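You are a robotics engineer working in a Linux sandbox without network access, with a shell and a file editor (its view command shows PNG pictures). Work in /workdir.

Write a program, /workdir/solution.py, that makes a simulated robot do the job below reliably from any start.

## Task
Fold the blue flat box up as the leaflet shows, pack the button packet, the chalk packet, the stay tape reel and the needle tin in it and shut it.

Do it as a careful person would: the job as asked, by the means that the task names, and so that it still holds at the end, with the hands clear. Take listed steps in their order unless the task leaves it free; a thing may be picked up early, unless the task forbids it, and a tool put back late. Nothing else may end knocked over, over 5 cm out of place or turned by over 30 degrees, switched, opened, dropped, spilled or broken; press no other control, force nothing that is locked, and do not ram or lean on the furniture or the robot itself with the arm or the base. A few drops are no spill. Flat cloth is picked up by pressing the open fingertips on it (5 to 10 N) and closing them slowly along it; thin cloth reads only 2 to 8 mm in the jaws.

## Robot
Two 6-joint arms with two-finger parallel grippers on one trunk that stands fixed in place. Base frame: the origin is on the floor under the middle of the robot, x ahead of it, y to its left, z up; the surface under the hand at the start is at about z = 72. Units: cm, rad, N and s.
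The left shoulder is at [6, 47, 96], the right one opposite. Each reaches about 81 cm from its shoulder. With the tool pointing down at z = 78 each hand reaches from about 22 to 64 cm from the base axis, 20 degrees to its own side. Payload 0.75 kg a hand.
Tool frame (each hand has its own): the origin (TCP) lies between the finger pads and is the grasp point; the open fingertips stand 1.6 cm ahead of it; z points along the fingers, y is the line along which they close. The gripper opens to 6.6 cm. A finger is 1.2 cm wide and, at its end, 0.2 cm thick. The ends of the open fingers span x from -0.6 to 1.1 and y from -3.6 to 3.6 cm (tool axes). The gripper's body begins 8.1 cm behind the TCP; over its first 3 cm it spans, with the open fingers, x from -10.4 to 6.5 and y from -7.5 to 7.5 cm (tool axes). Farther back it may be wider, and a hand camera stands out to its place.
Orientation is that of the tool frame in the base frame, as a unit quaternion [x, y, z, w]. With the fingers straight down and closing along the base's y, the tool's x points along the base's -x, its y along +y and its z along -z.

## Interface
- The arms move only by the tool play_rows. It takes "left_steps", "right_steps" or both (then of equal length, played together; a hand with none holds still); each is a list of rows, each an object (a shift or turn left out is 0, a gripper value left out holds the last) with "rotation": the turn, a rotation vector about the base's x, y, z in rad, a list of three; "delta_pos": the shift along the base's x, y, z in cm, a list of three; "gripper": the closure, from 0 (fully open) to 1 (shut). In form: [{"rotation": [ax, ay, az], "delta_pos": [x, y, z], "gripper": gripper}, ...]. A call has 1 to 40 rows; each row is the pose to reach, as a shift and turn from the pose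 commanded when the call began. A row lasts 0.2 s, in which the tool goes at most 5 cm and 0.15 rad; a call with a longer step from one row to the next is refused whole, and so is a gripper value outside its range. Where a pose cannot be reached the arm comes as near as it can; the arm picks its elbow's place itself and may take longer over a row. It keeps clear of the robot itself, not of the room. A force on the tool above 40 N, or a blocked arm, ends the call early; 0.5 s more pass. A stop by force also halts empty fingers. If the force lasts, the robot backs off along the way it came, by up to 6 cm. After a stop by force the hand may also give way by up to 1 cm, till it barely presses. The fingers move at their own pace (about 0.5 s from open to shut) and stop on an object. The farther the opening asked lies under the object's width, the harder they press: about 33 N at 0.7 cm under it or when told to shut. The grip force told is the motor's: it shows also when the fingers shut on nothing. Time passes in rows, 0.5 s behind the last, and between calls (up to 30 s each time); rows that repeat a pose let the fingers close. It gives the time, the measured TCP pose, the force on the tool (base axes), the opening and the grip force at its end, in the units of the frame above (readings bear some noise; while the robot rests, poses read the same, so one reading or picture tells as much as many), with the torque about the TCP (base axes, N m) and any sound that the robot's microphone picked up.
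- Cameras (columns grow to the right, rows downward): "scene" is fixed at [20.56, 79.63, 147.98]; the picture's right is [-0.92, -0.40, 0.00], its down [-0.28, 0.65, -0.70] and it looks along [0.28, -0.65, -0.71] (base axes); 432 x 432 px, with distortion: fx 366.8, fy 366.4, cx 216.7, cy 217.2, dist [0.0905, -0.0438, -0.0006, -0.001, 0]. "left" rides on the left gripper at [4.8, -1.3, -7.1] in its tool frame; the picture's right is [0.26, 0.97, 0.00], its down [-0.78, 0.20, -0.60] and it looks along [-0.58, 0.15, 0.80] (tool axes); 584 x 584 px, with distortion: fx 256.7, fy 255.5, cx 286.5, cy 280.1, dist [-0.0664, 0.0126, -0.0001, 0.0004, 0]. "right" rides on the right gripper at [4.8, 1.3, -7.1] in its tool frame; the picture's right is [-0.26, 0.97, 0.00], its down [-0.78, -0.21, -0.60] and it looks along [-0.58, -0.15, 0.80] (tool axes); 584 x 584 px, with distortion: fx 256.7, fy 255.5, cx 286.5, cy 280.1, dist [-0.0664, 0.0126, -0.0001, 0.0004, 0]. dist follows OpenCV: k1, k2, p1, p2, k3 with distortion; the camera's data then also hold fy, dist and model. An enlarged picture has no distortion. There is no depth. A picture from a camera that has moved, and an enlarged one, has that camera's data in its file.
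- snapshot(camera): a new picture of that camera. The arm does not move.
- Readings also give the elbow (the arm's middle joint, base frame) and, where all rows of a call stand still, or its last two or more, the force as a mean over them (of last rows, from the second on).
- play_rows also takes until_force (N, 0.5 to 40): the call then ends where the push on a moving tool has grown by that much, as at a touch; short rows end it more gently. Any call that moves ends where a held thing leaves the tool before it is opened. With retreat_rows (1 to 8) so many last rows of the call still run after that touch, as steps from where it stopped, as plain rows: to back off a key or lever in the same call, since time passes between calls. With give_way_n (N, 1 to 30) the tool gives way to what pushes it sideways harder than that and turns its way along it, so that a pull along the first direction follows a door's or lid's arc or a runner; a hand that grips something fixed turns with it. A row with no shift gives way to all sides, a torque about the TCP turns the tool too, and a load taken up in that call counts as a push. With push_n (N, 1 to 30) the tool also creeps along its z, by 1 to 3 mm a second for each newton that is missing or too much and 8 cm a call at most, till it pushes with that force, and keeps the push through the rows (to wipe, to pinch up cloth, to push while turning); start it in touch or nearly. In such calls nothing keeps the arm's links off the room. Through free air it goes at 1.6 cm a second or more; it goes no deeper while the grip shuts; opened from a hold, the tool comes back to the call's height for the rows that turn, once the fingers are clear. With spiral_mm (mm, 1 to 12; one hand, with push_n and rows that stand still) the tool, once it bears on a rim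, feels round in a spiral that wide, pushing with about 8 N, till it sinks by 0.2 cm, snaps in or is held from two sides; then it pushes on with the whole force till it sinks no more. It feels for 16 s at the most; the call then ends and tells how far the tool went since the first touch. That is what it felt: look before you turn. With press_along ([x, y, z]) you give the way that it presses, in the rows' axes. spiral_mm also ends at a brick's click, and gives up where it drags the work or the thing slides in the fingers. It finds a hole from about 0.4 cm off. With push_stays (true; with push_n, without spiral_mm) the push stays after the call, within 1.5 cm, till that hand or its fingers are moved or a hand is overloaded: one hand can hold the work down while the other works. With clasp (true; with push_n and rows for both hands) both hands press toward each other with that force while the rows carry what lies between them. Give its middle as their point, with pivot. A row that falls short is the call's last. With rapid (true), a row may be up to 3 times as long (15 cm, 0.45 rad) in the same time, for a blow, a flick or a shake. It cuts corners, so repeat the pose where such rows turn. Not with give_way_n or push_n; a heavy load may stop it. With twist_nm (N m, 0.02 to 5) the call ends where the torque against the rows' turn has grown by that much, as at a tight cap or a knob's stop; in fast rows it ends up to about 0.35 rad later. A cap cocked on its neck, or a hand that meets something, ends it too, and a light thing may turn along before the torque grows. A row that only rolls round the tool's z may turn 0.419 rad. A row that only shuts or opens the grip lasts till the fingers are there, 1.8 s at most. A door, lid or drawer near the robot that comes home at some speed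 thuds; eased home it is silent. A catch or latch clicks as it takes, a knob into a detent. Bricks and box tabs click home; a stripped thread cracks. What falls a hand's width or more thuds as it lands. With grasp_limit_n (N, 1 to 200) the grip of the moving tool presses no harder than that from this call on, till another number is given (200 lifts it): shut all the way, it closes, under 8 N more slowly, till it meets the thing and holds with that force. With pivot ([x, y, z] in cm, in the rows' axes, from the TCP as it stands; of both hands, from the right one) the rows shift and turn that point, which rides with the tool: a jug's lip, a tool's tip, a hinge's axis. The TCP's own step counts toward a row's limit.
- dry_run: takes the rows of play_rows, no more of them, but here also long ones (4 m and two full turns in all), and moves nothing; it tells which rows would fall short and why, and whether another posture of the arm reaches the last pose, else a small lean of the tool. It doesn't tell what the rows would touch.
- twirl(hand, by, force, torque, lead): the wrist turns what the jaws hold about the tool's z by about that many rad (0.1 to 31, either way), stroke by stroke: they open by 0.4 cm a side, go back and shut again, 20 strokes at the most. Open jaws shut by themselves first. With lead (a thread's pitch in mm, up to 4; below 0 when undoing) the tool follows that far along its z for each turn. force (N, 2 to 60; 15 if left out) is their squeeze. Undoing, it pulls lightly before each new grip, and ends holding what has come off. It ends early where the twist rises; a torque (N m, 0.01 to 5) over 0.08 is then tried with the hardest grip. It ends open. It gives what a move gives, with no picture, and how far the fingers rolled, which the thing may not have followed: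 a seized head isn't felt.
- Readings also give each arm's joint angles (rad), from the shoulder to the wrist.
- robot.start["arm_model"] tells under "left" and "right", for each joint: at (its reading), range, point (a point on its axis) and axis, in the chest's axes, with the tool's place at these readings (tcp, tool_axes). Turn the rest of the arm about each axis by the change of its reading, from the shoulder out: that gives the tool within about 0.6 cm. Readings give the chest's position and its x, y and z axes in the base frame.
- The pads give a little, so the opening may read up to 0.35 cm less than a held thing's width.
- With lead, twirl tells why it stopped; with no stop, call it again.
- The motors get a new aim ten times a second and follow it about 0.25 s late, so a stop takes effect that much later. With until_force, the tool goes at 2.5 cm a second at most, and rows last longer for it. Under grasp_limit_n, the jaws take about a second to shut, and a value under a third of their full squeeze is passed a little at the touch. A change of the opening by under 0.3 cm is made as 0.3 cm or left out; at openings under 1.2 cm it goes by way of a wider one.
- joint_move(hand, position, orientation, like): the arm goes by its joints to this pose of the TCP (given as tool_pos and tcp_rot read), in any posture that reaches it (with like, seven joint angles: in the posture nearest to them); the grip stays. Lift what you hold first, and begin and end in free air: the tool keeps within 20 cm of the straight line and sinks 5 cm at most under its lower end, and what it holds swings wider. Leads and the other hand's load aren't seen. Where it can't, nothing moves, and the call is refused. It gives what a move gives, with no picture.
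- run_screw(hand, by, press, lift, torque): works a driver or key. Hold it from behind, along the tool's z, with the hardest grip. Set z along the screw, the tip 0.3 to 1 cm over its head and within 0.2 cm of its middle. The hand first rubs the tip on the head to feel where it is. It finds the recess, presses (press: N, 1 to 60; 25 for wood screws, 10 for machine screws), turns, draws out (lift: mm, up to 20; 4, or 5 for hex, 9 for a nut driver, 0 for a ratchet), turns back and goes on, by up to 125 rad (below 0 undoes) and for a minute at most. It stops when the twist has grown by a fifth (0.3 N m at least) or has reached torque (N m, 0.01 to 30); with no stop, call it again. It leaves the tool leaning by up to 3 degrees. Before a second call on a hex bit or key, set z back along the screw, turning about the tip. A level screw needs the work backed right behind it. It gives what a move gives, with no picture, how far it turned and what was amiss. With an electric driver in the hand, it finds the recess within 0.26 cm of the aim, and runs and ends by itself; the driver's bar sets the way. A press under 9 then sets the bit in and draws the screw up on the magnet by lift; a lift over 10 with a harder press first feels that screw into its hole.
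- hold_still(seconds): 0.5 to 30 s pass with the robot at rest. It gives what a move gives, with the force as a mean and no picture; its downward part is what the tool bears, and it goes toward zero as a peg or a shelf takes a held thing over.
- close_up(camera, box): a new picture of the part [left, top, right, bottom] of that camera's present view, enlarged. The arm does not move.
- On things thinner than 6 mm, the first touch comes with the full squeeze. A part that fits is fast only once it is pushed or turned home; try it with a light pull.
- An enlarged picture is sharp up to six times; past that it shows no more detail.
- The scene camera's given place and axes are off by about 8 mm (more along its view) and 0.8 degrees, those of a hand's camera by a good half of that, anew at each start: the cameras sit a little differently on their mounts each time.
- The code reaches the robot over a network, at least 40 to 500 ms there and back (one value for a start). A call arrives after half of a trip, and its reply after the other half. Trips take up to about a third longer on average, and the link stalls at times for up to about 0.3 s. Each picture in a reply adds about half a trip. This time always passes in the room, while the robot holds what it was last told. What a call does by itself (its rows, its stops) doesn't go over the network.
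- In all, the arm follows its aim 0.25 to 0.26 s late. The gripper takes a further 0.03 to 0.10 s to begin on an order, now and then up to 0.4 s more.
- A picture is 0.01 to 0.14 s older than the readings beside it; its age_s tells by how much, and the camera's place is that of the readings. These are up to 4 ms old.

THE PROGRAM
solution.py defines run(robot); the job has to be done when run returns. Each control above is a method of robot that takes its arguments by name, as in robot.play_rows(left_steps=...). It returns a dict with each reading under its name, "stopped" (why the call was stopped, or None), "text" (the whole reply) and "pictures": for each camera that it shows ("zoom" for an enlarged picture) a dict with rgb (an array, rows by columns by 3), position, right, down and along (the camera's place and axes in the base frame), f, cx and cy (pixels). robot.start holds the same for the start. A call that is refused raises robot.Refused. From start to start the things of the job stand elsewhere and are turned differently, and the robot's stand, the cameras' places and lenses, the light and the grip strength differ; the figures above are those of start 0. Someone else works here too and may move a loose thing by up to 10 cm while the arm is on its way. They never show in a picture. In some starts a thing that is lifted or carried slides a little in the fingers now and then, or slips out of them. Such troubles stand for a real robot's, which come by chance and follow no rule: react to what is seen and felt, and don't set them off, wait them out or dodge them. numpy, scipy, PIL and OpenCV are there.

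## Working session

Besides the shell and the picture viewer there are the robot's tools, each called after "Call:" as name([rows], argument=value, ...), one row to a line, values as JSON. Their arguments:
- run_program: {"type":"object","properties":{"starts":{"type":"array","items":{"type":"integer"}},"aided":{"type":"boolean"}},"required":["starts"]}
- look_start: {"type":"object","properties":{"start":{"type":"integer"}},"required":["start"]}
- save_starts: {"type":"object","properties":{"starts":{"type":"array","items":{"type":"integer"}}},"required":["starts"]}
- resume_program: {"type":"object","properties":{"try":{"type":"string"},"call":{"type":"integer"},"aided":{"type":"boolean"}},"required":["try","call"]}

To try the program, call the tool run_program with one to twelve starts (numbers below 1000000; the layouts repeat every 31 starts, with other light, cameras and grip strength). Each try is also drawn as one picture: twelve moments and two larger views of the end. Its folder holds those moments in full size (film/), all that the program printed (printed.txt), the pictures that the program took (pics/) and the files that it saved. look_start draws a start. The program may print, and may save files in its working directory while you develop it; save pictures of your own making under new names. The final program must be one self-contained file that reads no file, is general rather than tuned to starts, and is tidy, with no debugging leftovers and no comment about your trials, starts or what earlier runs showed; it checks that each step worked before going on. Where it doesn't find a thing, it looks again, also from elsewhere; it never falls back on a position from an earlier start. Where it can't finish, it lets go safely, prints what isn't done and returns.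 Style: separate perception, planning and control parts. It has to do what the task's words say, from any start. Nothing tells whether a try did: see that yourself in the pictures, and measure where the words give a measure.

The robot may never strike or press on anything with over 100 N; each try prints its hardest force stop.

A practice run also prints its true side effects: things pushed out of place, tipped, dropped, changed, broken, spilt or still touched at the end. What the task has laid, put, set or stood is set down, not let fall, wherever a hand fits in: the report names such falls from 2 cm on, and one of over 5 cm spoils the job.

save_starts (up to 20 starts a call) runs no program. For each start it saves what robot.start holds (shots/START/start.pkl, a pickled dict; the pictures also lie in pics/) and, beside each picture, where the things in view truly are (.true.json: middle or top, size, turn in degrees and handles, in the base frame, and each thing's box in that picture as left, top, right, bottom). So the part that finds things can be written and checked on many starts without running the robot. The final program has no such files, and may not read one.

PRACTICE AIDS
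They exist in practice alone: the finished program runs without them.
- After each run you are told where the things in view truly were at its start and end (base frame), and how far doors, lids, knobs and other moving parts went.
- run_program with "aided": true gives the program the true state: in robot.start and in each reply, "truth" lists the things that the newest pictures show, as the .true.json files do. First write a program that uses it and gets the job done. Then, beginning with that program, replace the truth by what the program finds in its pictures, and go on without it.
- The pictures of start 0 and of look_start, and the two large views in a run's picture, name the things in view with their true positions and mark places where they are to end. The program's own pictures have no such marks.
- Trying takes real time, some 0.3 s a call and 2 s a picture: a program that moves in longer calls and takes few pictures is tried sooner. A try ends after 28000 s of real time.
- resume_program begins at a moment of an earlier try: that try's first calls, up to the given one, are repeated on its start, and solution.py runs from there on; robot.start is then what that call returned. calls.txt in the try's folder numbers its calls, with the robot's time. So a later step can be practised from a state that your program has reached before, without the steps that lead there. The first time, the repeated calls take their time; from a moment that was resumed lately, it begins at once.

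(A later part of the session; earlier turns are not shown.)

```bash
cd /workdir; wc -l src/*.py dev/*.py; ls bak; mkdir -p bak/c12 && cp -r src dev bak/c12/
```

```text
   113 src/a_base.py
   140 src/b_carton.py
    93 src/c_robot.py
   172 src/d_vision.py
   137 src/e_tracker.py
   142 src/f_search.py
    57 src/g_table.py
    48 src/g_tt_things.py
   151 src/h_reach.py
   116 src/i_sites.py
   391 src/j_moves.py
   149 src/k_arm.py
   217 src/l_packing.py
   176 src/m_bench.py
   187 src/n_folder.py
   349 src/o_packer.py
   154 dev/common.py
   154 dev/common_old.py
   108 dev/dev.py
    10 dev/e1.py
    17 dev/e2.py
    25 dev/e3.py
    26 dev/e4.py
    25 dev/e5.py
    20 dev/e6.py
    18 dev/kin.py
    96 dev/lab.py
    14 dev/off.py
    29 dev/over.py
    56 dev/pk.py
    44 dev/pry.py
     2 dev/whole.py
    10 dev/x.py
    25 dev/x1.py
  3471 total
c10
c11
c7
c8
c9
src_0354
```

```bash
cd /workdir; cat src/a_base.py src/b_carton.py src/c_robot.py
```

```text
import copy
from collections import Counter
from contextlib import suppress
from itertools import combinations, islice, permutations

import cv2
import numpy as np
from scipy.spatial.transform import Rotation


class Trouble(Exception):
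    """A step did not work out."""


# ---------------------------------------------------------------- geometry

EX, EY, EZ = np.eye(3)


def unit(v):
    v = np.asarray(v, float)
    return v / np.linalg.norm(v)


def turn(rotvec):
    return cv2.Rodrigues(np.asarray(rotvec, float))[0]


def turn_deg(axis, degrees):
    return turn(unit(axis) * np.radians(degrees))


def rotvec_of(matrix):
    return Rotation.from_matrix(matrix).as_rotvec()


def sind(degrees):
    return np.sin(np.radians(degrees))


def cosd(degrees):
    return np.cos(np.radians(degrees))


def wrap_deg(degrees):
    return (degrees + 180.0) % 360.0 - 180.0


def axes_from(z, y):
    """The frame with this z whose y is as near as may be to the given one."""
    z = unit(z)
    y = unit(np.asarray(y, float) - z * np.dot(y, z))
    return np.column_stack([np.cross(y, z), y, z])


class Pose:
    """A rigid placement: position p and axes R."""

    def __init__(self, p=(0, 0, 0), R=None):
        self.p = np.array(p, float)
        self.R = np.eye(3) if R is None else np.array(R, float)

    def __matmul__(self, other):
        return Pose(self.p + self.R @ other.p, self.R @ other.R)

    def __call__(self, points):
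        return np.asarray(points, float) @ self.R.T + self.p

    def inverse(self):
        return Pose(-self.R.T @ self.p, self.R.T)

    def shifted(self, shift):
        return Pose(self.p + shift, self.R)

    def toward(self, other, share):
        spin = turn(share * rotvec_of(other.R @ self.R.T))
        return Pose(self.p + share * (other.p - self.p), spin @ self.R)

    @property
    def yaw(self):
        return np.degrees(np.arctan2(self.R[1, 0], self.R[0, 0]))

    @staticmethod
    def about(point, rotvec):
        R = turn(rotvec)
        return Pose(point - R @ point, R)


def anticlockwise(polygon):
    polygon = np.array(polygon, float)
    return polygon if cv2.contourArea(np.float32(polygon), True) > 0 else polygon[::-1]


def inside_polygon(points, polygon):
    """Which of the 2D points lie in the convex, counter-clockwise polygon, as depth inside it."""
    along = np.roll(polygon, -1, 0) - polygon
    inward = np.column_stack([-along[:, 1], along[:, 0]]) / np.linalg.norm(along, axis=1)[:, None]
    return (points @ inward.T - (polygon * inward).sum(1)).min(1)


def pose_gap(a, b):
    """Distance in cm, with a degree of turn counting as a millimetre."""
    return float(np.hypot(np.linalg.norm(a.p - b.p), 0.1 * np.degrees(np.linalg.norm(rotvec_of(a.R @ b.R.T)))))


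def densified(poses, step, turn_step=None):
    """The way through the poses, less the first, in steps of at most so many cm and a matching turn."""
    path = []
    for a, b in zip(poses, poses[1:]):
        angle = np.linalg.norm(rotvec_of(a.R @ b.R.T))
        count = int(max(np.linalg.norm(b.p - a.p) / step, angle / (turn_step or min(0.12, 0.12 * step)))) + 1
        path += [a.toward(b, share) for share in np.arange(1, count + 1) / count]
    return path


# ---------------------------------------------------------------- the carton's design

TABLE_Z = 72.0
CARD = 0.3


class Panel:
    """One stiff piece of the blank, in the blank's flat coordinates (x across, y toward the lid)."""

    def __init__(self, parent, hinge, out, outline):
        self.parent = parent
        self.hinge = np.array([*hinge, 0.0])
        self.out = np.array([*out, 0.0])
        self.axis = np.cross(self.out, EZ)
        self.outline = anticlockwise(outline)
        self.length = float((self.outline @ self.out[:2]).max() - self.hinge @ self.out)


def mirrored(points, sign):
    return [(sign * x, y) for x, y in points]


def both_halves(points):
    return list(points) + mirrored(points, -1)[::-1]


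def design_panels():
    panels = {
        "floor": Panel(None, (0, 0), (0, 1), both_halves([(9.15, -7.4), (9.15, 7.4)])),
        "front wall": Panel("floor", (0, -7.4), (0, -1), both_halves([(9.2, -12.1), (9.2, -7.4)])),
        "wall top": Panel("front wall", (0, -12.1), (0, -1), both_halves([(8.8, -12.8), (8.8, -12.1)])),
        "inner wall": Panel("wall top", (0, -12.8), (0, -1), both_halves([(8.55, -17.27), (8.83, -12.8)])),
        "back wall": Panel("floor", (0, 7.4), (0, 1), both_halves([(9.15, 7.4), (9.15, 12.1)])),
        "lid": Panel("back wall", (0, 12.1), (0, 1), both_halves([(8.75, 12.1), (8.75, 25.85)])),
        "lid flap": Panel("lid", (0, 25.85), (0, 1), both_halves([(8.2, 25.85), (7.15, 29.85)])),
    }
    for name, s in (("left", -1), ("right", 1)):
        panels[name + " side"] = Panel("floor", (s * 9.15, 0), (s, 0), mirrored(
            [(9.15, -7.05), (13.85, -7.05), (13.85, 7.05), (9.15, 7.05)], s))
        panels[name + " front ear"] = Panel(name + " side", (s * 11.55, -7.05), (0, -1), mirrored(
            [(9.45, -7.05), (9.45, -13.05), (12.7, -13.05), (13.7, -11.0), (13.7, -7.05)], s))
        panels[name + " back ear"] = Panel(name + " side", (s * 11.55, 7.05), (0, 1), mirrored(
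            [(9.5, 7.05), (13.7, 7.05), (13.7, 10.5), (12.7, 12.45), (9.5, 12.45)], s))
        panels[name + " lid wing"] = Panel("lid", (s * 8.7, 20.3), (s, 0), mirrored(
            [(8.7, 12.7), (9.4, 12.8), (10.2, 13.3), (11.0, 14.2), (11.8, 15.4), (12.6, 17.0),
             (12.6, 23.7), (8.7, 25.2)], s))
    return panels


PANELS = design_panels()
FOLDS = [name for name in PANELS if name != "floor"]
TAB_SPAN = (3.2, 6.85)
SLOTS = [np.array(mirrored([(3.2, -6.95), (6.85, -6.95), (6.85, -6.5), (3.2, -6.5)], s)) for s in (-1, 1)]


def lineage(name):
    """The creases between the floor and this panel."""
    return [] if name == "floor" else lineage(PANELS[name].parent) + [name]


SIDES, EARS, WINGS = ([name for name in FOLDS if name.endswith(kind)] for kind in ("side", "ear", "wing"))
LOCKED = {name: 90.0 for name in lineage("inner wall") + SIDES + [ear for ear in EARS if "front" in ear]}


def is_rolled(carton):
    """The front wall stays upright only when its inner wall is rolled down over the ears."""
    return carton.angles["front wall"] > 79


def hinge_frame(name, along=0.0):
    """In flat coordinates: origin on the crease, x out over the panel, z out of its inner face."""
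    panel = PANELS[name]
    return Pose(panel.hinge + along * panel.axis, np.column_stack([panel.out, -panel.axis, EZ]))


class Carton:
    """Where the carton is (pose of its floor's mid-plane) and how far each crease is folded."""

    def __init__(self, pose, angles=None):
        self.pose = pose
        self.angles = {name: 0.0 for name in FOLDS}
        self.angles.update(angles or {})

    @staticmethod
    def on_table(x, y, yaw, angles=None):
        return Carton(Pose([x, y, TABLE_Z + CARD / 2], turn_deg(EZ, yaw)), angles)

    def changed(self, angles=None, pose=None):
        return Carton(pose or self.pose, {**self.angles, **(angles or {})})

    def placements(self):
        """For each panel, the pose that takes its flat coordinates to the base frame."""
        placed = {"floor": self.pose}
        for name in FOLDS:
            panel = PANELS[name]
            placed[name] = placed[panel.parent] @ Pose.about(panel.hinge, panel.axis * np.radians(self.angles[name]))
        return placed

    def crease(self, name, along=0.0):
        """The crease's frame in the base frame, as it rides on the parent panel."""
        return self.placements()[PANELS[name].parent] @ hinge_frame(name, along)

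    def corners(self):
        placed = self.placements()
        return {name: placed[name](np.pad(PANELS[name].outline, ((0, 0), (0, 1)))) for name in PANELS}


# ---------------------------------------------------------------- the things to be packed

ITEM_HEIGHT = 1.7


class Item:
    """A thing to pack: its size, the range of its tints, and where it lies (pose of the middle of its foot)."""

    def __init__(self, name, length, width, green, yellow):
        self.name, self.length, self.width, self.green, self.yellow = name, length, width, green, yellow
        self.is_round, self.pose, self.place = length == width, None, None

    def has_tint(self, tint):
        low, high = zip(self.green, self.yellow)
        return ((tint > low) & (tint < high)).all(-1)

    def outline(self, count=40):
        """Points round the rim, and the outward direction at each."""
        if self.is_round:
            normals = spin(2, np.arange(count) * 2 * np.pi / count)[..., 0]
            return normals * self.width / 2, normals
        normals = np.repeat([EX, EY, -EX, -EY], count // 4, axis=0)
        along = np.cross(EZ, normals) * np.tile(np.linspace(-0.85, 0.85, count // 4), 4)[:, None]
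        return (normals + along) * [self.length / 2, self.width / 2, 0], normals


def wanted_items():
    return [Item("button packet", 5.2, 3.8, (-3.0, -0.42), (-0.5, 3.0)),
            Item("needle tin", 4.1, 4.1, (0.2, 3.0), (-0.6, 0.6)),
            Item("chalk packet", 4.8, 4.2, (-0.3, 0.12), (-0.1, 3.0)),
            Item("stay tape reel", 4.4, 4.4, (-0.2, 0.1), (-0.3, 0.25))]


# ---------------------------------------------------------------- the robot's design

JOINTS = [0, 1, 3, 4, 5, 6]
JOINT_STIFFNESS = np.array([45.0, 265.0, 227.0, 30.0, 45.0, 10.0])
ROW_SHIFT, ROW_TURN = 4.8, 0.145
FULL_OPENING = 6.6
TIP_X, TIP_Z = 0.3, 1.6
FINGER_SECTIONS = [(TIP_Z, -0.2, 0.8, 0.2), (-2.5, -1.1, 1.9, 1.7), (-6.6, -1.8, 3.2, 3.3)]


def finger_corners(opening, side):
    """Corners of one wedge-shaped finger in the tool frame, from the tip back."""
    return np.array([[x, side * (opening / 2 + out), z] for z, low, high, thick in FINGER_SECTIONS
                     for x, out in ((high, 0), (low, 0), (low, thick), (high, thick))])


def spin(axis, angles):
    """Turns about the y (1) or z (2) axis for an array of angles."""
    a, b = (axis + 1) % 3, (axis + 2) % 3
    R = np.zeros(np.shape(angles) + (3, 3))
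    R[..., axis, axis] = 1
    R[..., a, a] = R[..., b, b] = np.cos(angles)
    R[..., b, a] = np.sin(angles)
    R[..., a, b] = -R[..., b, a]
    return R


class Linkage:
    """An arm with a swivel, two pitch joints and a roll-pitch-roll wrist."""

    def __init__(self, model, chest):
        points, at = np.array(model["point"])[JOINTS], np.array(model["at"])[JOINTS]
        self.low, self.high = np.array(model["range"])[JOINTS].T
        self.sense = np.sign(model["axis"][0][2])
        self.shoulder = points[1] + chest
        self.upper = (spin(2, self.sense * at[0]) @ spin(1, at[1])).T @ (points[2] - points[1]) * [1, 0, 1]
        self.fore = np.linalg.norm(points[4] - points[2])
        self.hand = np.linalg.norm(model["tcp"] - points[4])

    def chain(self, q):
        """The tool's pose, with a point on each joint's axis and that axis."""
        R, point, points, axes = np.eye(3), self.shoulder, [], []
        links = [0 * EZ, self.upper, self.fore * EZ, 0 * EZ, 0 * EZ, self.hand * EZ]
        for angle, axis, link in zip(q, self.sense * np.outer([1, 0, 0, 1, 0, 1], EZ) + np.outer(
                [0, 1, 1, 0, 1, 0], EY), links):
            points.append(point)
            axes.append(R @ axis)
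            R = R @ turn(axis * angle)
            point = point + R @ link
        return Pose(point, R), np.array(points), np.array(axes)

    def tool(self, q):
        return self.chain(q)[0]

    def solve(self, p, R):
        """Joint angles for arrays of poses (elbow up, wrist bent forward) and the spare reach in cm."""
        span = p - self.hand * R[..., 2] - self.shoulder
        far, upper = np.linalg.norm(span, axis=-1), np.linalg.norm(self.upper)
        bearing = np.arctan2(span[..., 1], span[..., 0])
        slope = np.arctan2(np.hypot(span[..., 0], span[..., 1]), span[..., 2])
        rise = np.arccos(np.clip((upper ** 2 + far ** 2 - self.fore ** 2) / (2 * upper * far), -1, 1))
        fall = np.arccos(np.clip((self.fore ** 2 + far ** 2 - upper ** 2) / (2 * self.fore * far), -1, 1))
        pitch = slope - rise - np.arctan2(self.upper[0], self.upper[2])
        M = np.swapaxes(spin(2, bearing) @ spin(1, slope + fall), -1, -2) @ R
        q = np.stack([self.sense * bearing, pitch, slope + fall - pitch,
                      self.sense * np.arctan2(M[..., 1, 2], M[..., 0, 2]),
                      np.arccos(np.clip(M[..., 2, 2], -1, 1)),
                      self.sense * np.arctan2(M[..., 2, 1], -M[..., 2, 0])], -1)
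        return q, upper + self.fore - far

    @staticmethod
    def flipped(q):
        """The other wrist posture for the same pose."""
        q = q * [1, 1, 1, 1, -1, 1] + [0, 0, 0, np.pi, 0, np.pi]
        return (q + np.pi) % (2 * np.pi) - np.pi

    def nearest(self, q, like):
        """Of the postures equal to q, the one nearest to like; rolls may come out past their limits."""
        options = [like + (option - like + np.pi) % (2 * np.pi) - np.pi for option in (q, self.flipped(q))]
        first = np.abs(options[0] - like).sum(-1) <= np.abs(options[1] - like).sum(-1)
        return np.where(first[..., None], *options)

    def track(self, p, R, start):
        """Joint angles along paths (second last axis of p), carried on from the start posture."""
        q, spare = self.solve(p, R)
        for step in range(q.shape[-2]):
            q[..., step, :] = start = self.nearest(q[..., step, :], start)
        return q, spare

    def slack(self, q):
        return np.minimum(q - self.low, self.high - q).min(-1)
```

```bash
cd /workdir; cat src/d_vision.py src/e_tracker.py
```

```text
# ---------------------------------------------------------------- perception: pictures and edges

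def disc(radius):
    return cv2.getStructuringElement(cv2.MORPH_ELLIPSE, (2 * radius + 1, 2 * radius + 1))


def sample(image, pixels, outside=0.0):
    pixels = np.float32(np.clip(pixels, -1e4, 1e4))
    return cv2.remap(image, pixels[..., 0], pixels[..., 1], cv2.INTER_LINEAR, borderValue=outside)


class Picture:
    """A camera picture with its lens, and maps of what is card and what is robot."""

    def __init__(self, camera, data, joints=None):
        self.camera, self.joints, self.rgb = camera, joints, data["rgb"]
        self.pose = Pose(data["position"], axes_from(data["along"], data["down"]))
        self.focal = np.array([data["f"], data.get("fy", data["f"])])
        self.centre = np.array([data["cx"], data["cy"]])
        self.dist = np.array(data.get("dist", np.zeros(5)), float)
        self.size = np.array(self.rgb.shape[1::-1])
        self.smooth = cv2.GaussianBlur(np.float32(self.rgb), (0, 0), 0.8)
        red, green, blue = cv2.split(self.smooth)
        self.blue = blue - (red + green) / 2
        self.card = np.float32((blue > 1.04 * green + 1) & (blue + 6 > np.interp(blue, [170, 235], [1.4, 1.15]) * (red + 6)))
        self.edgeless = cv2.erode(np.maximum(self.card, self.smooth.max(-1) < 28), disc(3))
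        self.chroma = self.smooth.max(-1) - self.smooth.min(-1)
        self.hidden = self.fingers = np.zeros_like(self.blue)
        grey = np.uint8((self.smooth.max(-1) < 115) & (self.chroma < 0.14 * self.smooth.max(-1) + 6))
        self.hide(cv2.morphologyEx(grey, cv2.MORPH_OPEN, disc(5)), 3)

    def hide(self, mask, margin):
        self.hidden = np.maximum(self.hidden, cv2.dilate(mask, disc(margin)))

    def hide_fingers(self, mount, opening, margin):
        mask = np.zeros(self.blue.shape, np.uint8)
        for side in (-1, 1):
            corners = finger_corners(opening, side)
            edges = np.linspace(corners[:-4], corners[4:], 6).reshape(-1, 3)
            edges = edges[mount.inverse()(edges)[:, 2] > 1.0]
            outline = np.vstack([self.project(edges, mount), [self.centre + [400 * side, 400]]])
            cv2.fillConvexPoly(mask, cv2.convexHull(np.int32(outline)), 1)
        self.fingers = np.float32(mask)
        self.hide(mask, margin)

    def hide_load(self, mount):
        """Leave out where a thing between the fingertips may show."""
        mask = np.zeros(self.blue.shape, np.uint8)
        corners = [[x, y, z] for x in (-3.0, 3.5) for y in (-2.8, 2.8) for z in (-1.0, 3.5)]
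        self.hide(cv2.fillConvexPoly(mask, cv2.convexHull(np.int32(self.project(corners, mount))), 1), 3)

    def project(self, points, pose):
        """Pixels of points; far outside the picture for what is not ahead of the lens."""
        local = pose.inverse()(points)
        flat = local[..., :2] / np.maximum(local[..., 2:], 1e-3)
        r2 = np.minimum((flat ** 2).sum(-1, keepdims=True), 4.0)
        return flat * (1 + self.dist[0] * r2 + self.dist[1] * r2 ** 2) * self.focal + self.centre

    def slopes(self, points, pose):
        """Pixel change per cm of the points' motion."""
        pixels = self.project(points, pose)
        return np.stack([self.project(points + 0.01 * e, pose) - pixels for e in np.eye(3)], -1) * 100

    def rays(self, pixels, pose):
        bent = (np.asarray(pixels, float) - self.centre) / self.focal
        flat = bent
        for _ in range(8):
            r2 = (flat ** 2).sum(-1, keepdims=True)
            flat = bent / (1 + self.dist[0] * r2 + self.dist[1] * r2 ** 2)
        return np.concatenate([flat, np.ones_like(r2)], -1) @ pose.R.T

    def in_view(self, pixels, margin=0):
        return ((pixels >= margin) & (pixels < self.size - 1 - margin)).all(-1)


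def design_rim(spacing=0.45):
    """Points along all panel edges: panel, place, outward direction and the panel across a crease."""
    names, rim = list(PANELS), []
    for name, panel in PANELS.items():
        joined = [other for other in names if PANELS[other].parent == name or panel.parent == other]
        holes = [anticlockwise(slot)[::-1] for slot in SLOTS] if name == "floor" else []
        for outline in [panel.outline] + holes:
            for a, b in zip(outline, np.roll(outline, -1, 0)):
                count = int(np.linalg.norm(b - a) / spacing)
                outward = unit([b[1] - a[1], a[0] - b[0]])
                for share in (np.arange(count) + 0.5) / max(count, 1):
                    point = a + share * (b - a)
                    if name == "inner wall" and outward[1] < -0.9 and TAB_SPAN[0] < abs(point[0]) < TAB_SPAN[1]:
                        continue
                    across = [other for other in joined
                              if inside_polygon((point + 0.05 * outward)[None], PANELS[other].outline)[0] > 0]
                    rim.append((names.index(name), [*point, 0], [*outward, 0], names.index((across + [name])[0])))
    return [np.array(column) for column in zip(*rim)]


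RIM_PANEL, RIM_POINT, RIM_OUTWARD, RIM_ACROSS = design_rim()
RIM_MOVED_BY = np.array([[fold in lineage(name) for fold in FOLDS] for name in PANELS])[RIM_PANEL]


def visible_rim(carton, eye):
    """The rim points at which a blue face ends as seen from the eye: indices, places, outward steps, normals."""
    placed = list(carton.placements().values())
    R, p = np.array([q.R for q in placed]), np.array([q.p for q in placed])
    facing = np.sign(((eye - p) * R[:, :, 2]).sum(1))
    normal = R[RIM_PANEL, :, 2] * facing[RIM_PANEL, None]
    points = np.einsum("nij,nj->ni", R[RIM_PANEL], RIM_POINT) + p[RIM_PANEL] + normal * CARD / 2
    outward = np.einsum("nij,nj->ni", R[RIM_PANEL], RIM_OUTWARD)
    sight = eye - points
    keep = (RIM_ACROSS == RIM_PANEL) | (facing[RIM_ACROSS] != facing[RIM_PANEL])
    keep &= (sight * normal).sum(1) > 0.12 * np.linalg.norm(sight, axis=1)
    for index, (panel, pose) in enumerate(zip(PANELS.values(), placed)):
        start, way = pose.inverse()(points), sight @ pose.R
        share = (facing[index] * CARD / 2 - start[:, 2]) / np.where(np.abs(way[:, 2]) < 1e-6, 1e-6, way[:, 2])
        hit = start[:, :2] + share[:, None] * way[:, :2]
        blocks = (share * np.linalg.norm(sight, axis=1) > 0.25) & (share < 1) & (RIM_PANEL != index)
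        keep &= ~(blocks & (inside_polygon(hit, panel.outline) > -0.15))
    chosen = np.flatnonzero(keep)
    return chosen, points[chosen], outward[chosen], normal[chosen]


def find_edges(picture, pixels, normals, reach):
    """How far along each normal the blue really ends (nan where no clear edge lies within reach)."""
    steps = np.arange(-reach - 3.0, reach + 3.5)
    line = pixels[:, None] + steps[None, :, None] * normals[:, None]
    blue, card, hidden = sample(picture.blue, line), sample(picture.card, line), sample(picture.hidden, line, 1.0)
    drop = blue[:, 1:-3] - blue[:, 3:-1]
    level = np.maximum(np.maximum(blue[:, :-4], blue[:, 1:-3]), 12.0)
    clear = (drop > 0.25 * level) & (np.maximum(card[:, :-4], card[:, 1:-3]) > 0.5)
    clear &= np.maximum(hidden[:, :-4], hidden[:, 4:]) < 0.1
    peak = clear[:, 1:-1] & (drop[:, 1:-1] >= drop[:, :-2]) & (drop[:, 1:-1] > drop[:, 2:])
    places = steps[3:-3]
    best = np.where(peak, np.abs(places), np.inf).argmin(1)
    rows = np.arange(len(pixels))
    before, top, after = drop[rows, best], drop[rows, best + 1], drop[rows, best + 2]
    fine = 0.5 * (before - after) / np.minimum(before - 2 * top + after, -1e-3)
    return np.where(peak[rows, best], places[best] + fine, np.nan)


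def edge_evidence(picture, camera, carton, reach):
    """Rim points in open view: indices, places, pixel change per cm of their motion, pixel misses."""
    chosen, points, outward, faces = visible_rim(carton, camera.p)
    pixels = picture.project(points, camera)
    seen = picture.in_view(pixels, 4) & (sample(picture.hidden, pixels[None], 1.0)[0] < 0.1)
    chosen, points, outward, faces, pixels = (a[seen] for a in (chosen, points, outward, faces, pixels))
    if len(chosen) == 0:
        return chosen, points, points, np.zeros(0)
    slopes = picture.slopes(points, camera)
    along = np.einsum("nij,nj->ni", slopes, np.cross(faces, outward))
    normals = along[:, ::-1] * [1, -1] / (np.linalg.norm(along, axis=1, keepdims=True) + 1e-9)
    normals *= np.sign((np.einsum("nij,nj->ni", slopes, outward) * normals).sum(1))[:, None]
    return chosen, points, np.einsum("ni,nij->nj", normals, slopes), find_edges(picture, pixels, normals, reach)


def find_fingertips(pictures, mount):
    """Tool points and pixels of the open fingers' foremost corners: grey wedges before a changing, coloured backdrop."""
    colour = np.mean([np.minimum(picture.chroma, 45) for picture in pictures], 0)
    offsets, found = np.stack(np.meshgrid(*[np.arange(-16.0, 17)] * 2), -1), []
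    for side in (-1, 1):
        corners = finger_corners(FULL_OPENING, side)
        apex, low, back = pictures[0].project(corners[[0, 1, 7]], mount)
        edges = unit(low - apex), unit(back - apex)
        depths = [offsets @ unit(other - edge * (other @ edge)) for edge, other in (edges, edges[::-1])]
        steps = [-depth * np.exp(-depth ** 2 / 4) * (across > 2) for depth, across in (depths, depths[::-1])]
        corner = np.int32(apex) - 60
        shown = [cv2.filter2D(colour, -1, step / step[step > 0].sum())[corner[1]:, corner[0]:][:121, :121] for step in steps]
        scores = cv2.resize(np.sqrt(np.prod(np.maximum(shown, 0), 0)), None, fx=4, fy=4, interpolation=cv2.INTER_CUBIC)
        _, score, _, cell = cv2.minMaxLoc(scores)
        if score > 8:
            found.append((corners[0], corner + (np.array(cell) + 0.5) / 4 - 0.5))
    return found


# ---------------------------------------------------------------- perception: calibration and tracking

BLOCK = {"left": slice(0, 12), "right": slice(12, 24), "scene": slice(24, 30)}
PLACE, ANGLES, UNKNOWNS = slice(30, 36), slice(36, 36 + len(FOLDS)), 36 + len(FOLDS)
HAND_SPREAD = [*np.radians([0.6, 0.6, 0.8, 2.0, 2.0, 3.0]), 0.45, 0.45, 0.45, *np.radians([0.4] * 3)]
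SCENE_SPREAD = [1.0, 1.0, 1.0, *np.radians([0.8] * 3)]
SHAKE_SPREAD = np.array([0.05, 0.05, 0.05, *np.radians([0.1] * 3)])


class Tracker:
    """One joint estimate of the arms' joint offsets, the cameras' mounts and the carton's state."""

    def __init__(self, linkages, mounts):
        self.linkages, self.mounts = linkages, mounts
        self.errors = np.zeros(30)
        self.carton = Carton.on_table(0, 0, 0)
        self.cov = np.diag(np.square([*HAND_SPREAD, *HAND_SPREAD, *SCENE_SPREAD, 3, 3, 0.1, 1e-3, 1e-3, 0.1,
                                      *[2e-3] * len(FOLDS)]))

    def adopt(self, other):
        self.errors, self.carton, self.cov = other.errors, other.carton, other.cov

    def offsets(self, hand):
        return self.errors[BLOCK[hand]][:6]

    def mount(self, hand):
        error = self.errors[BLOCK[hand]]
        return Pose(self.mounts[hand].p + error[6:9], turn(error[9:]) @ self.mounts[hand].R)

    def camera(self, picture):
        """Where the picture was really taken, and how that pose moves with the calibration."""
        error = self.errors[BLOCK[picture.camera]]
        if picture.camera == "scene":
            return Pose(picture.pose.p + error[:3], turn(error[3:]) @ picture.pose.R), np.eye(6)
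        linkage = self.linkages[picture.camera]
        tool, points, axes = linkage.chain(picture.joints + error[:6])
        told = linkage.tool(picture.joints).inverse() @ picture.pose
        pose = tool @ Pose(told.p + error[6:9], turn(error[9:]) @ told.R)
        by_joints = np.vstack([np.cross(axes, pose.p - points).T, axes.T])
        return pose, np.hstack([by_joints, np.kron(np.eye(2), tool.R)])

    def expecting(self, carton, shift, yaw, folds):
        """A copy that takes the carton to be like this, give or take cm, degrees and degrees for the named folds."""
        spread = np.zeros(UNKNOWNS)
        spread[PLACE] = shift, shift, 0, 0, 0, np.radians(yaw)
        spread[ANGLES] = np.radians([folds.get(name, 0.0) for name in FOLDS])
        other = copy.copy(self)
        other.carton, other.cov = carton, self.cov + np.diag(spread ** 2)
        if is_rolled(carton):
            fixed = [ANGLES.start + FOLDS.index(name) for name in LOCKED]
            other.carton = carton.changed(LOCKED)
            other.cov[fixed] = other.cov[:, fixed] = 0.0
            other.cov[fixed, fixed] = np.radians(0.3) ** 2
        return other

    def doubt(self, name):
        return np.degrees(np.sqrt(np.diag(self.cov)[ANGLES][FOLDS.index(name)]))

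    def apply(self, errors, carton, change):
        self.errors = errors + change[:30]
        pose = Pose(carton.pose.p + change[PLACE][:3], turn(change[PLACE][3:]) @ carton.pose.R)
        angles = {name: carton.angles[name] + step for name, step in zip(FOLDS, np.degrees(change[ANGLES]))}
        self.carton = Carton(pose, angles)

    def edge_rows(self, picture, shake, reach):
        """Linear equations from one picture: by the unknowns, by its own shake, and the misses."""
        camera, by_errors = self.camera(picture)
        camera = Pose(camera.p + shake[:3], turn(shake[3:]) @ camera.R)
        chosen, points, slopes, misses = edge_evidence(picture, camera, self.carton, reach)
        found = np.isfinite(misses)
        chosen, points, slopes, misses = chosen[found], points[found], slopes[found], misses[found]
        by_camera = -np.hstack([slopes, np.cross(points - camera.p, slopes)])
        rows = np.zeros((len(misses), UNKNOWNS))
        rows[:, BLOCK[picture.camera]] = by_camera @ by_errors
        rows[:, PLACE] = np.hstack([slopes, np.cross(points - self.carton.pose.p, slopes)])
        placed = self.carton.placements()
        hinges = np.array([placed[name](PANELS[name].hinge) for name in FOLDS])
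        axes = np.array([placed[name].R @ PANELS[name].axis for name in FOLDS])
        swing = np.cross(axes, points[:, None] - hinges)
        rows[:, ANGLES] = np.einsum("nfi,ni->nf", swing, slopes) * RIM_MOVED_BY[chosen]
        return rows, by_camera, misses

    def fit(self, pictures, reaches, guess=None):
        """Correct everything by the carton's edges, seeking them within ever fewer pixels."""
        errors, carton, prior = self.errors, self.carton, np.linalg.inv(self.cov)
        state = np.zeros(UNKNOWNS + 6 * len(pictures))
        if guess is not None:
            state[PLACE] = np.r_[guess.pose.p - carton.pose.p, rotvec_of(guess.pose.R @ carton.pose.R.T)]
            state[ANGLES] = np.radians([guess.angles[name] - carton.angles[name] for name in FOLDS])
        stiffness = np.diag(np.r_[np.zeros(UNKNOWNS), np.tile(SHAKE_SPREAD ** -2, len(pictures))])
        stiffness[:UNKNOWNS, :UNKNOWNS] = prior
        for reach in reaches:
            self.apply(errors, carton, state)
            blocks, misses = [], []
            for index, picture in enumerate(pictures):
                own = slice(UNKNOWNS + 6 * index, UNKNOWNS + 6 * index + 6)
                rows, by_camera, miss = self.edge_rows(picture, state[own], reach)
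                blocks.append(np.pad(rows, ((0, 0), (0, 6 * len(pictures)))))
                blocks[-1][:, own] = by_camera
                misses.append(miss)
            rows, misses, step = np.vstack(blocks), np.concatenate(misses), np.zeros(len(state))
            for _ in range(4):
                weights = 1 / (1 + ((misses - rows @ step) / (0.3 * reach)) ** 2) / (1.0 + 0.4 * reach) ** 2
                information = stiffness + rows.T @ (rows * weights[:, None])
                step = np.linalg.solve(information, rows.T @ (weights * misses) - stiffness @ state)
            state = state + step
        self.apply(errors, carton, state)
        self.cov = np.linalg.inv(information)[:UNKNOWNS, :UNKNOWNS]

    def fit_fingertips(self, hand, pictures):
        """Correct a hand camera's mount by where it shows the fingertips."""
        for point, pixel in find_fingertips(pictures, self.mount(hand)):
            mount = self.mount(hand)
            slopes = pictures[0].slopes(point[None], mount)[0]
            rows = np.zeros((2, UNKNOWNS))
            rows[:, BLOCK[hand]][:, 6:] = -np.hstack([slopes, np.cross(point - mount.p, slopes)])
            gain = self.cov @ rows.T @ np.linalg.inv(rows @ self.cov @ rows.T + 1.2 ** 2 * np.eye(2))
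            self.apply(self.errors, self.carton, gain @ (pixel - pictures[0].project(point, mount)))
            self.cov = self.cov - gain @ rows @ self.cov

    def agreement(self, pictures, carton=None, fold=None, lenient=False):
        """How many rim points (of those that a fold moves) lie on an edge, and how many should show.

        A lenient count does not miss them where blue lies on blue or in deep shade.
        """
        hits = total = 0
        for picture in pictures:
            camera = self.camera(picture)[0]
            chosen, points, _, misses = edge_evidence(picture, camera, carton or self.carton, 3)
            found = np.abs(misses) < 2.5
            counted = RIM_MOVED_BY[chosen, FOLDS.index(fold)] if fold else np.ones(len(chosen), bool)
            if lenient and len(chosen):
                counted &= found | (sample(picture.edgeless, picture.project(points, camera)[None])[0] < 0.5)
            hits, total = hits + (found & counted).sum(), total + counted.sum()
        return hits, total
```

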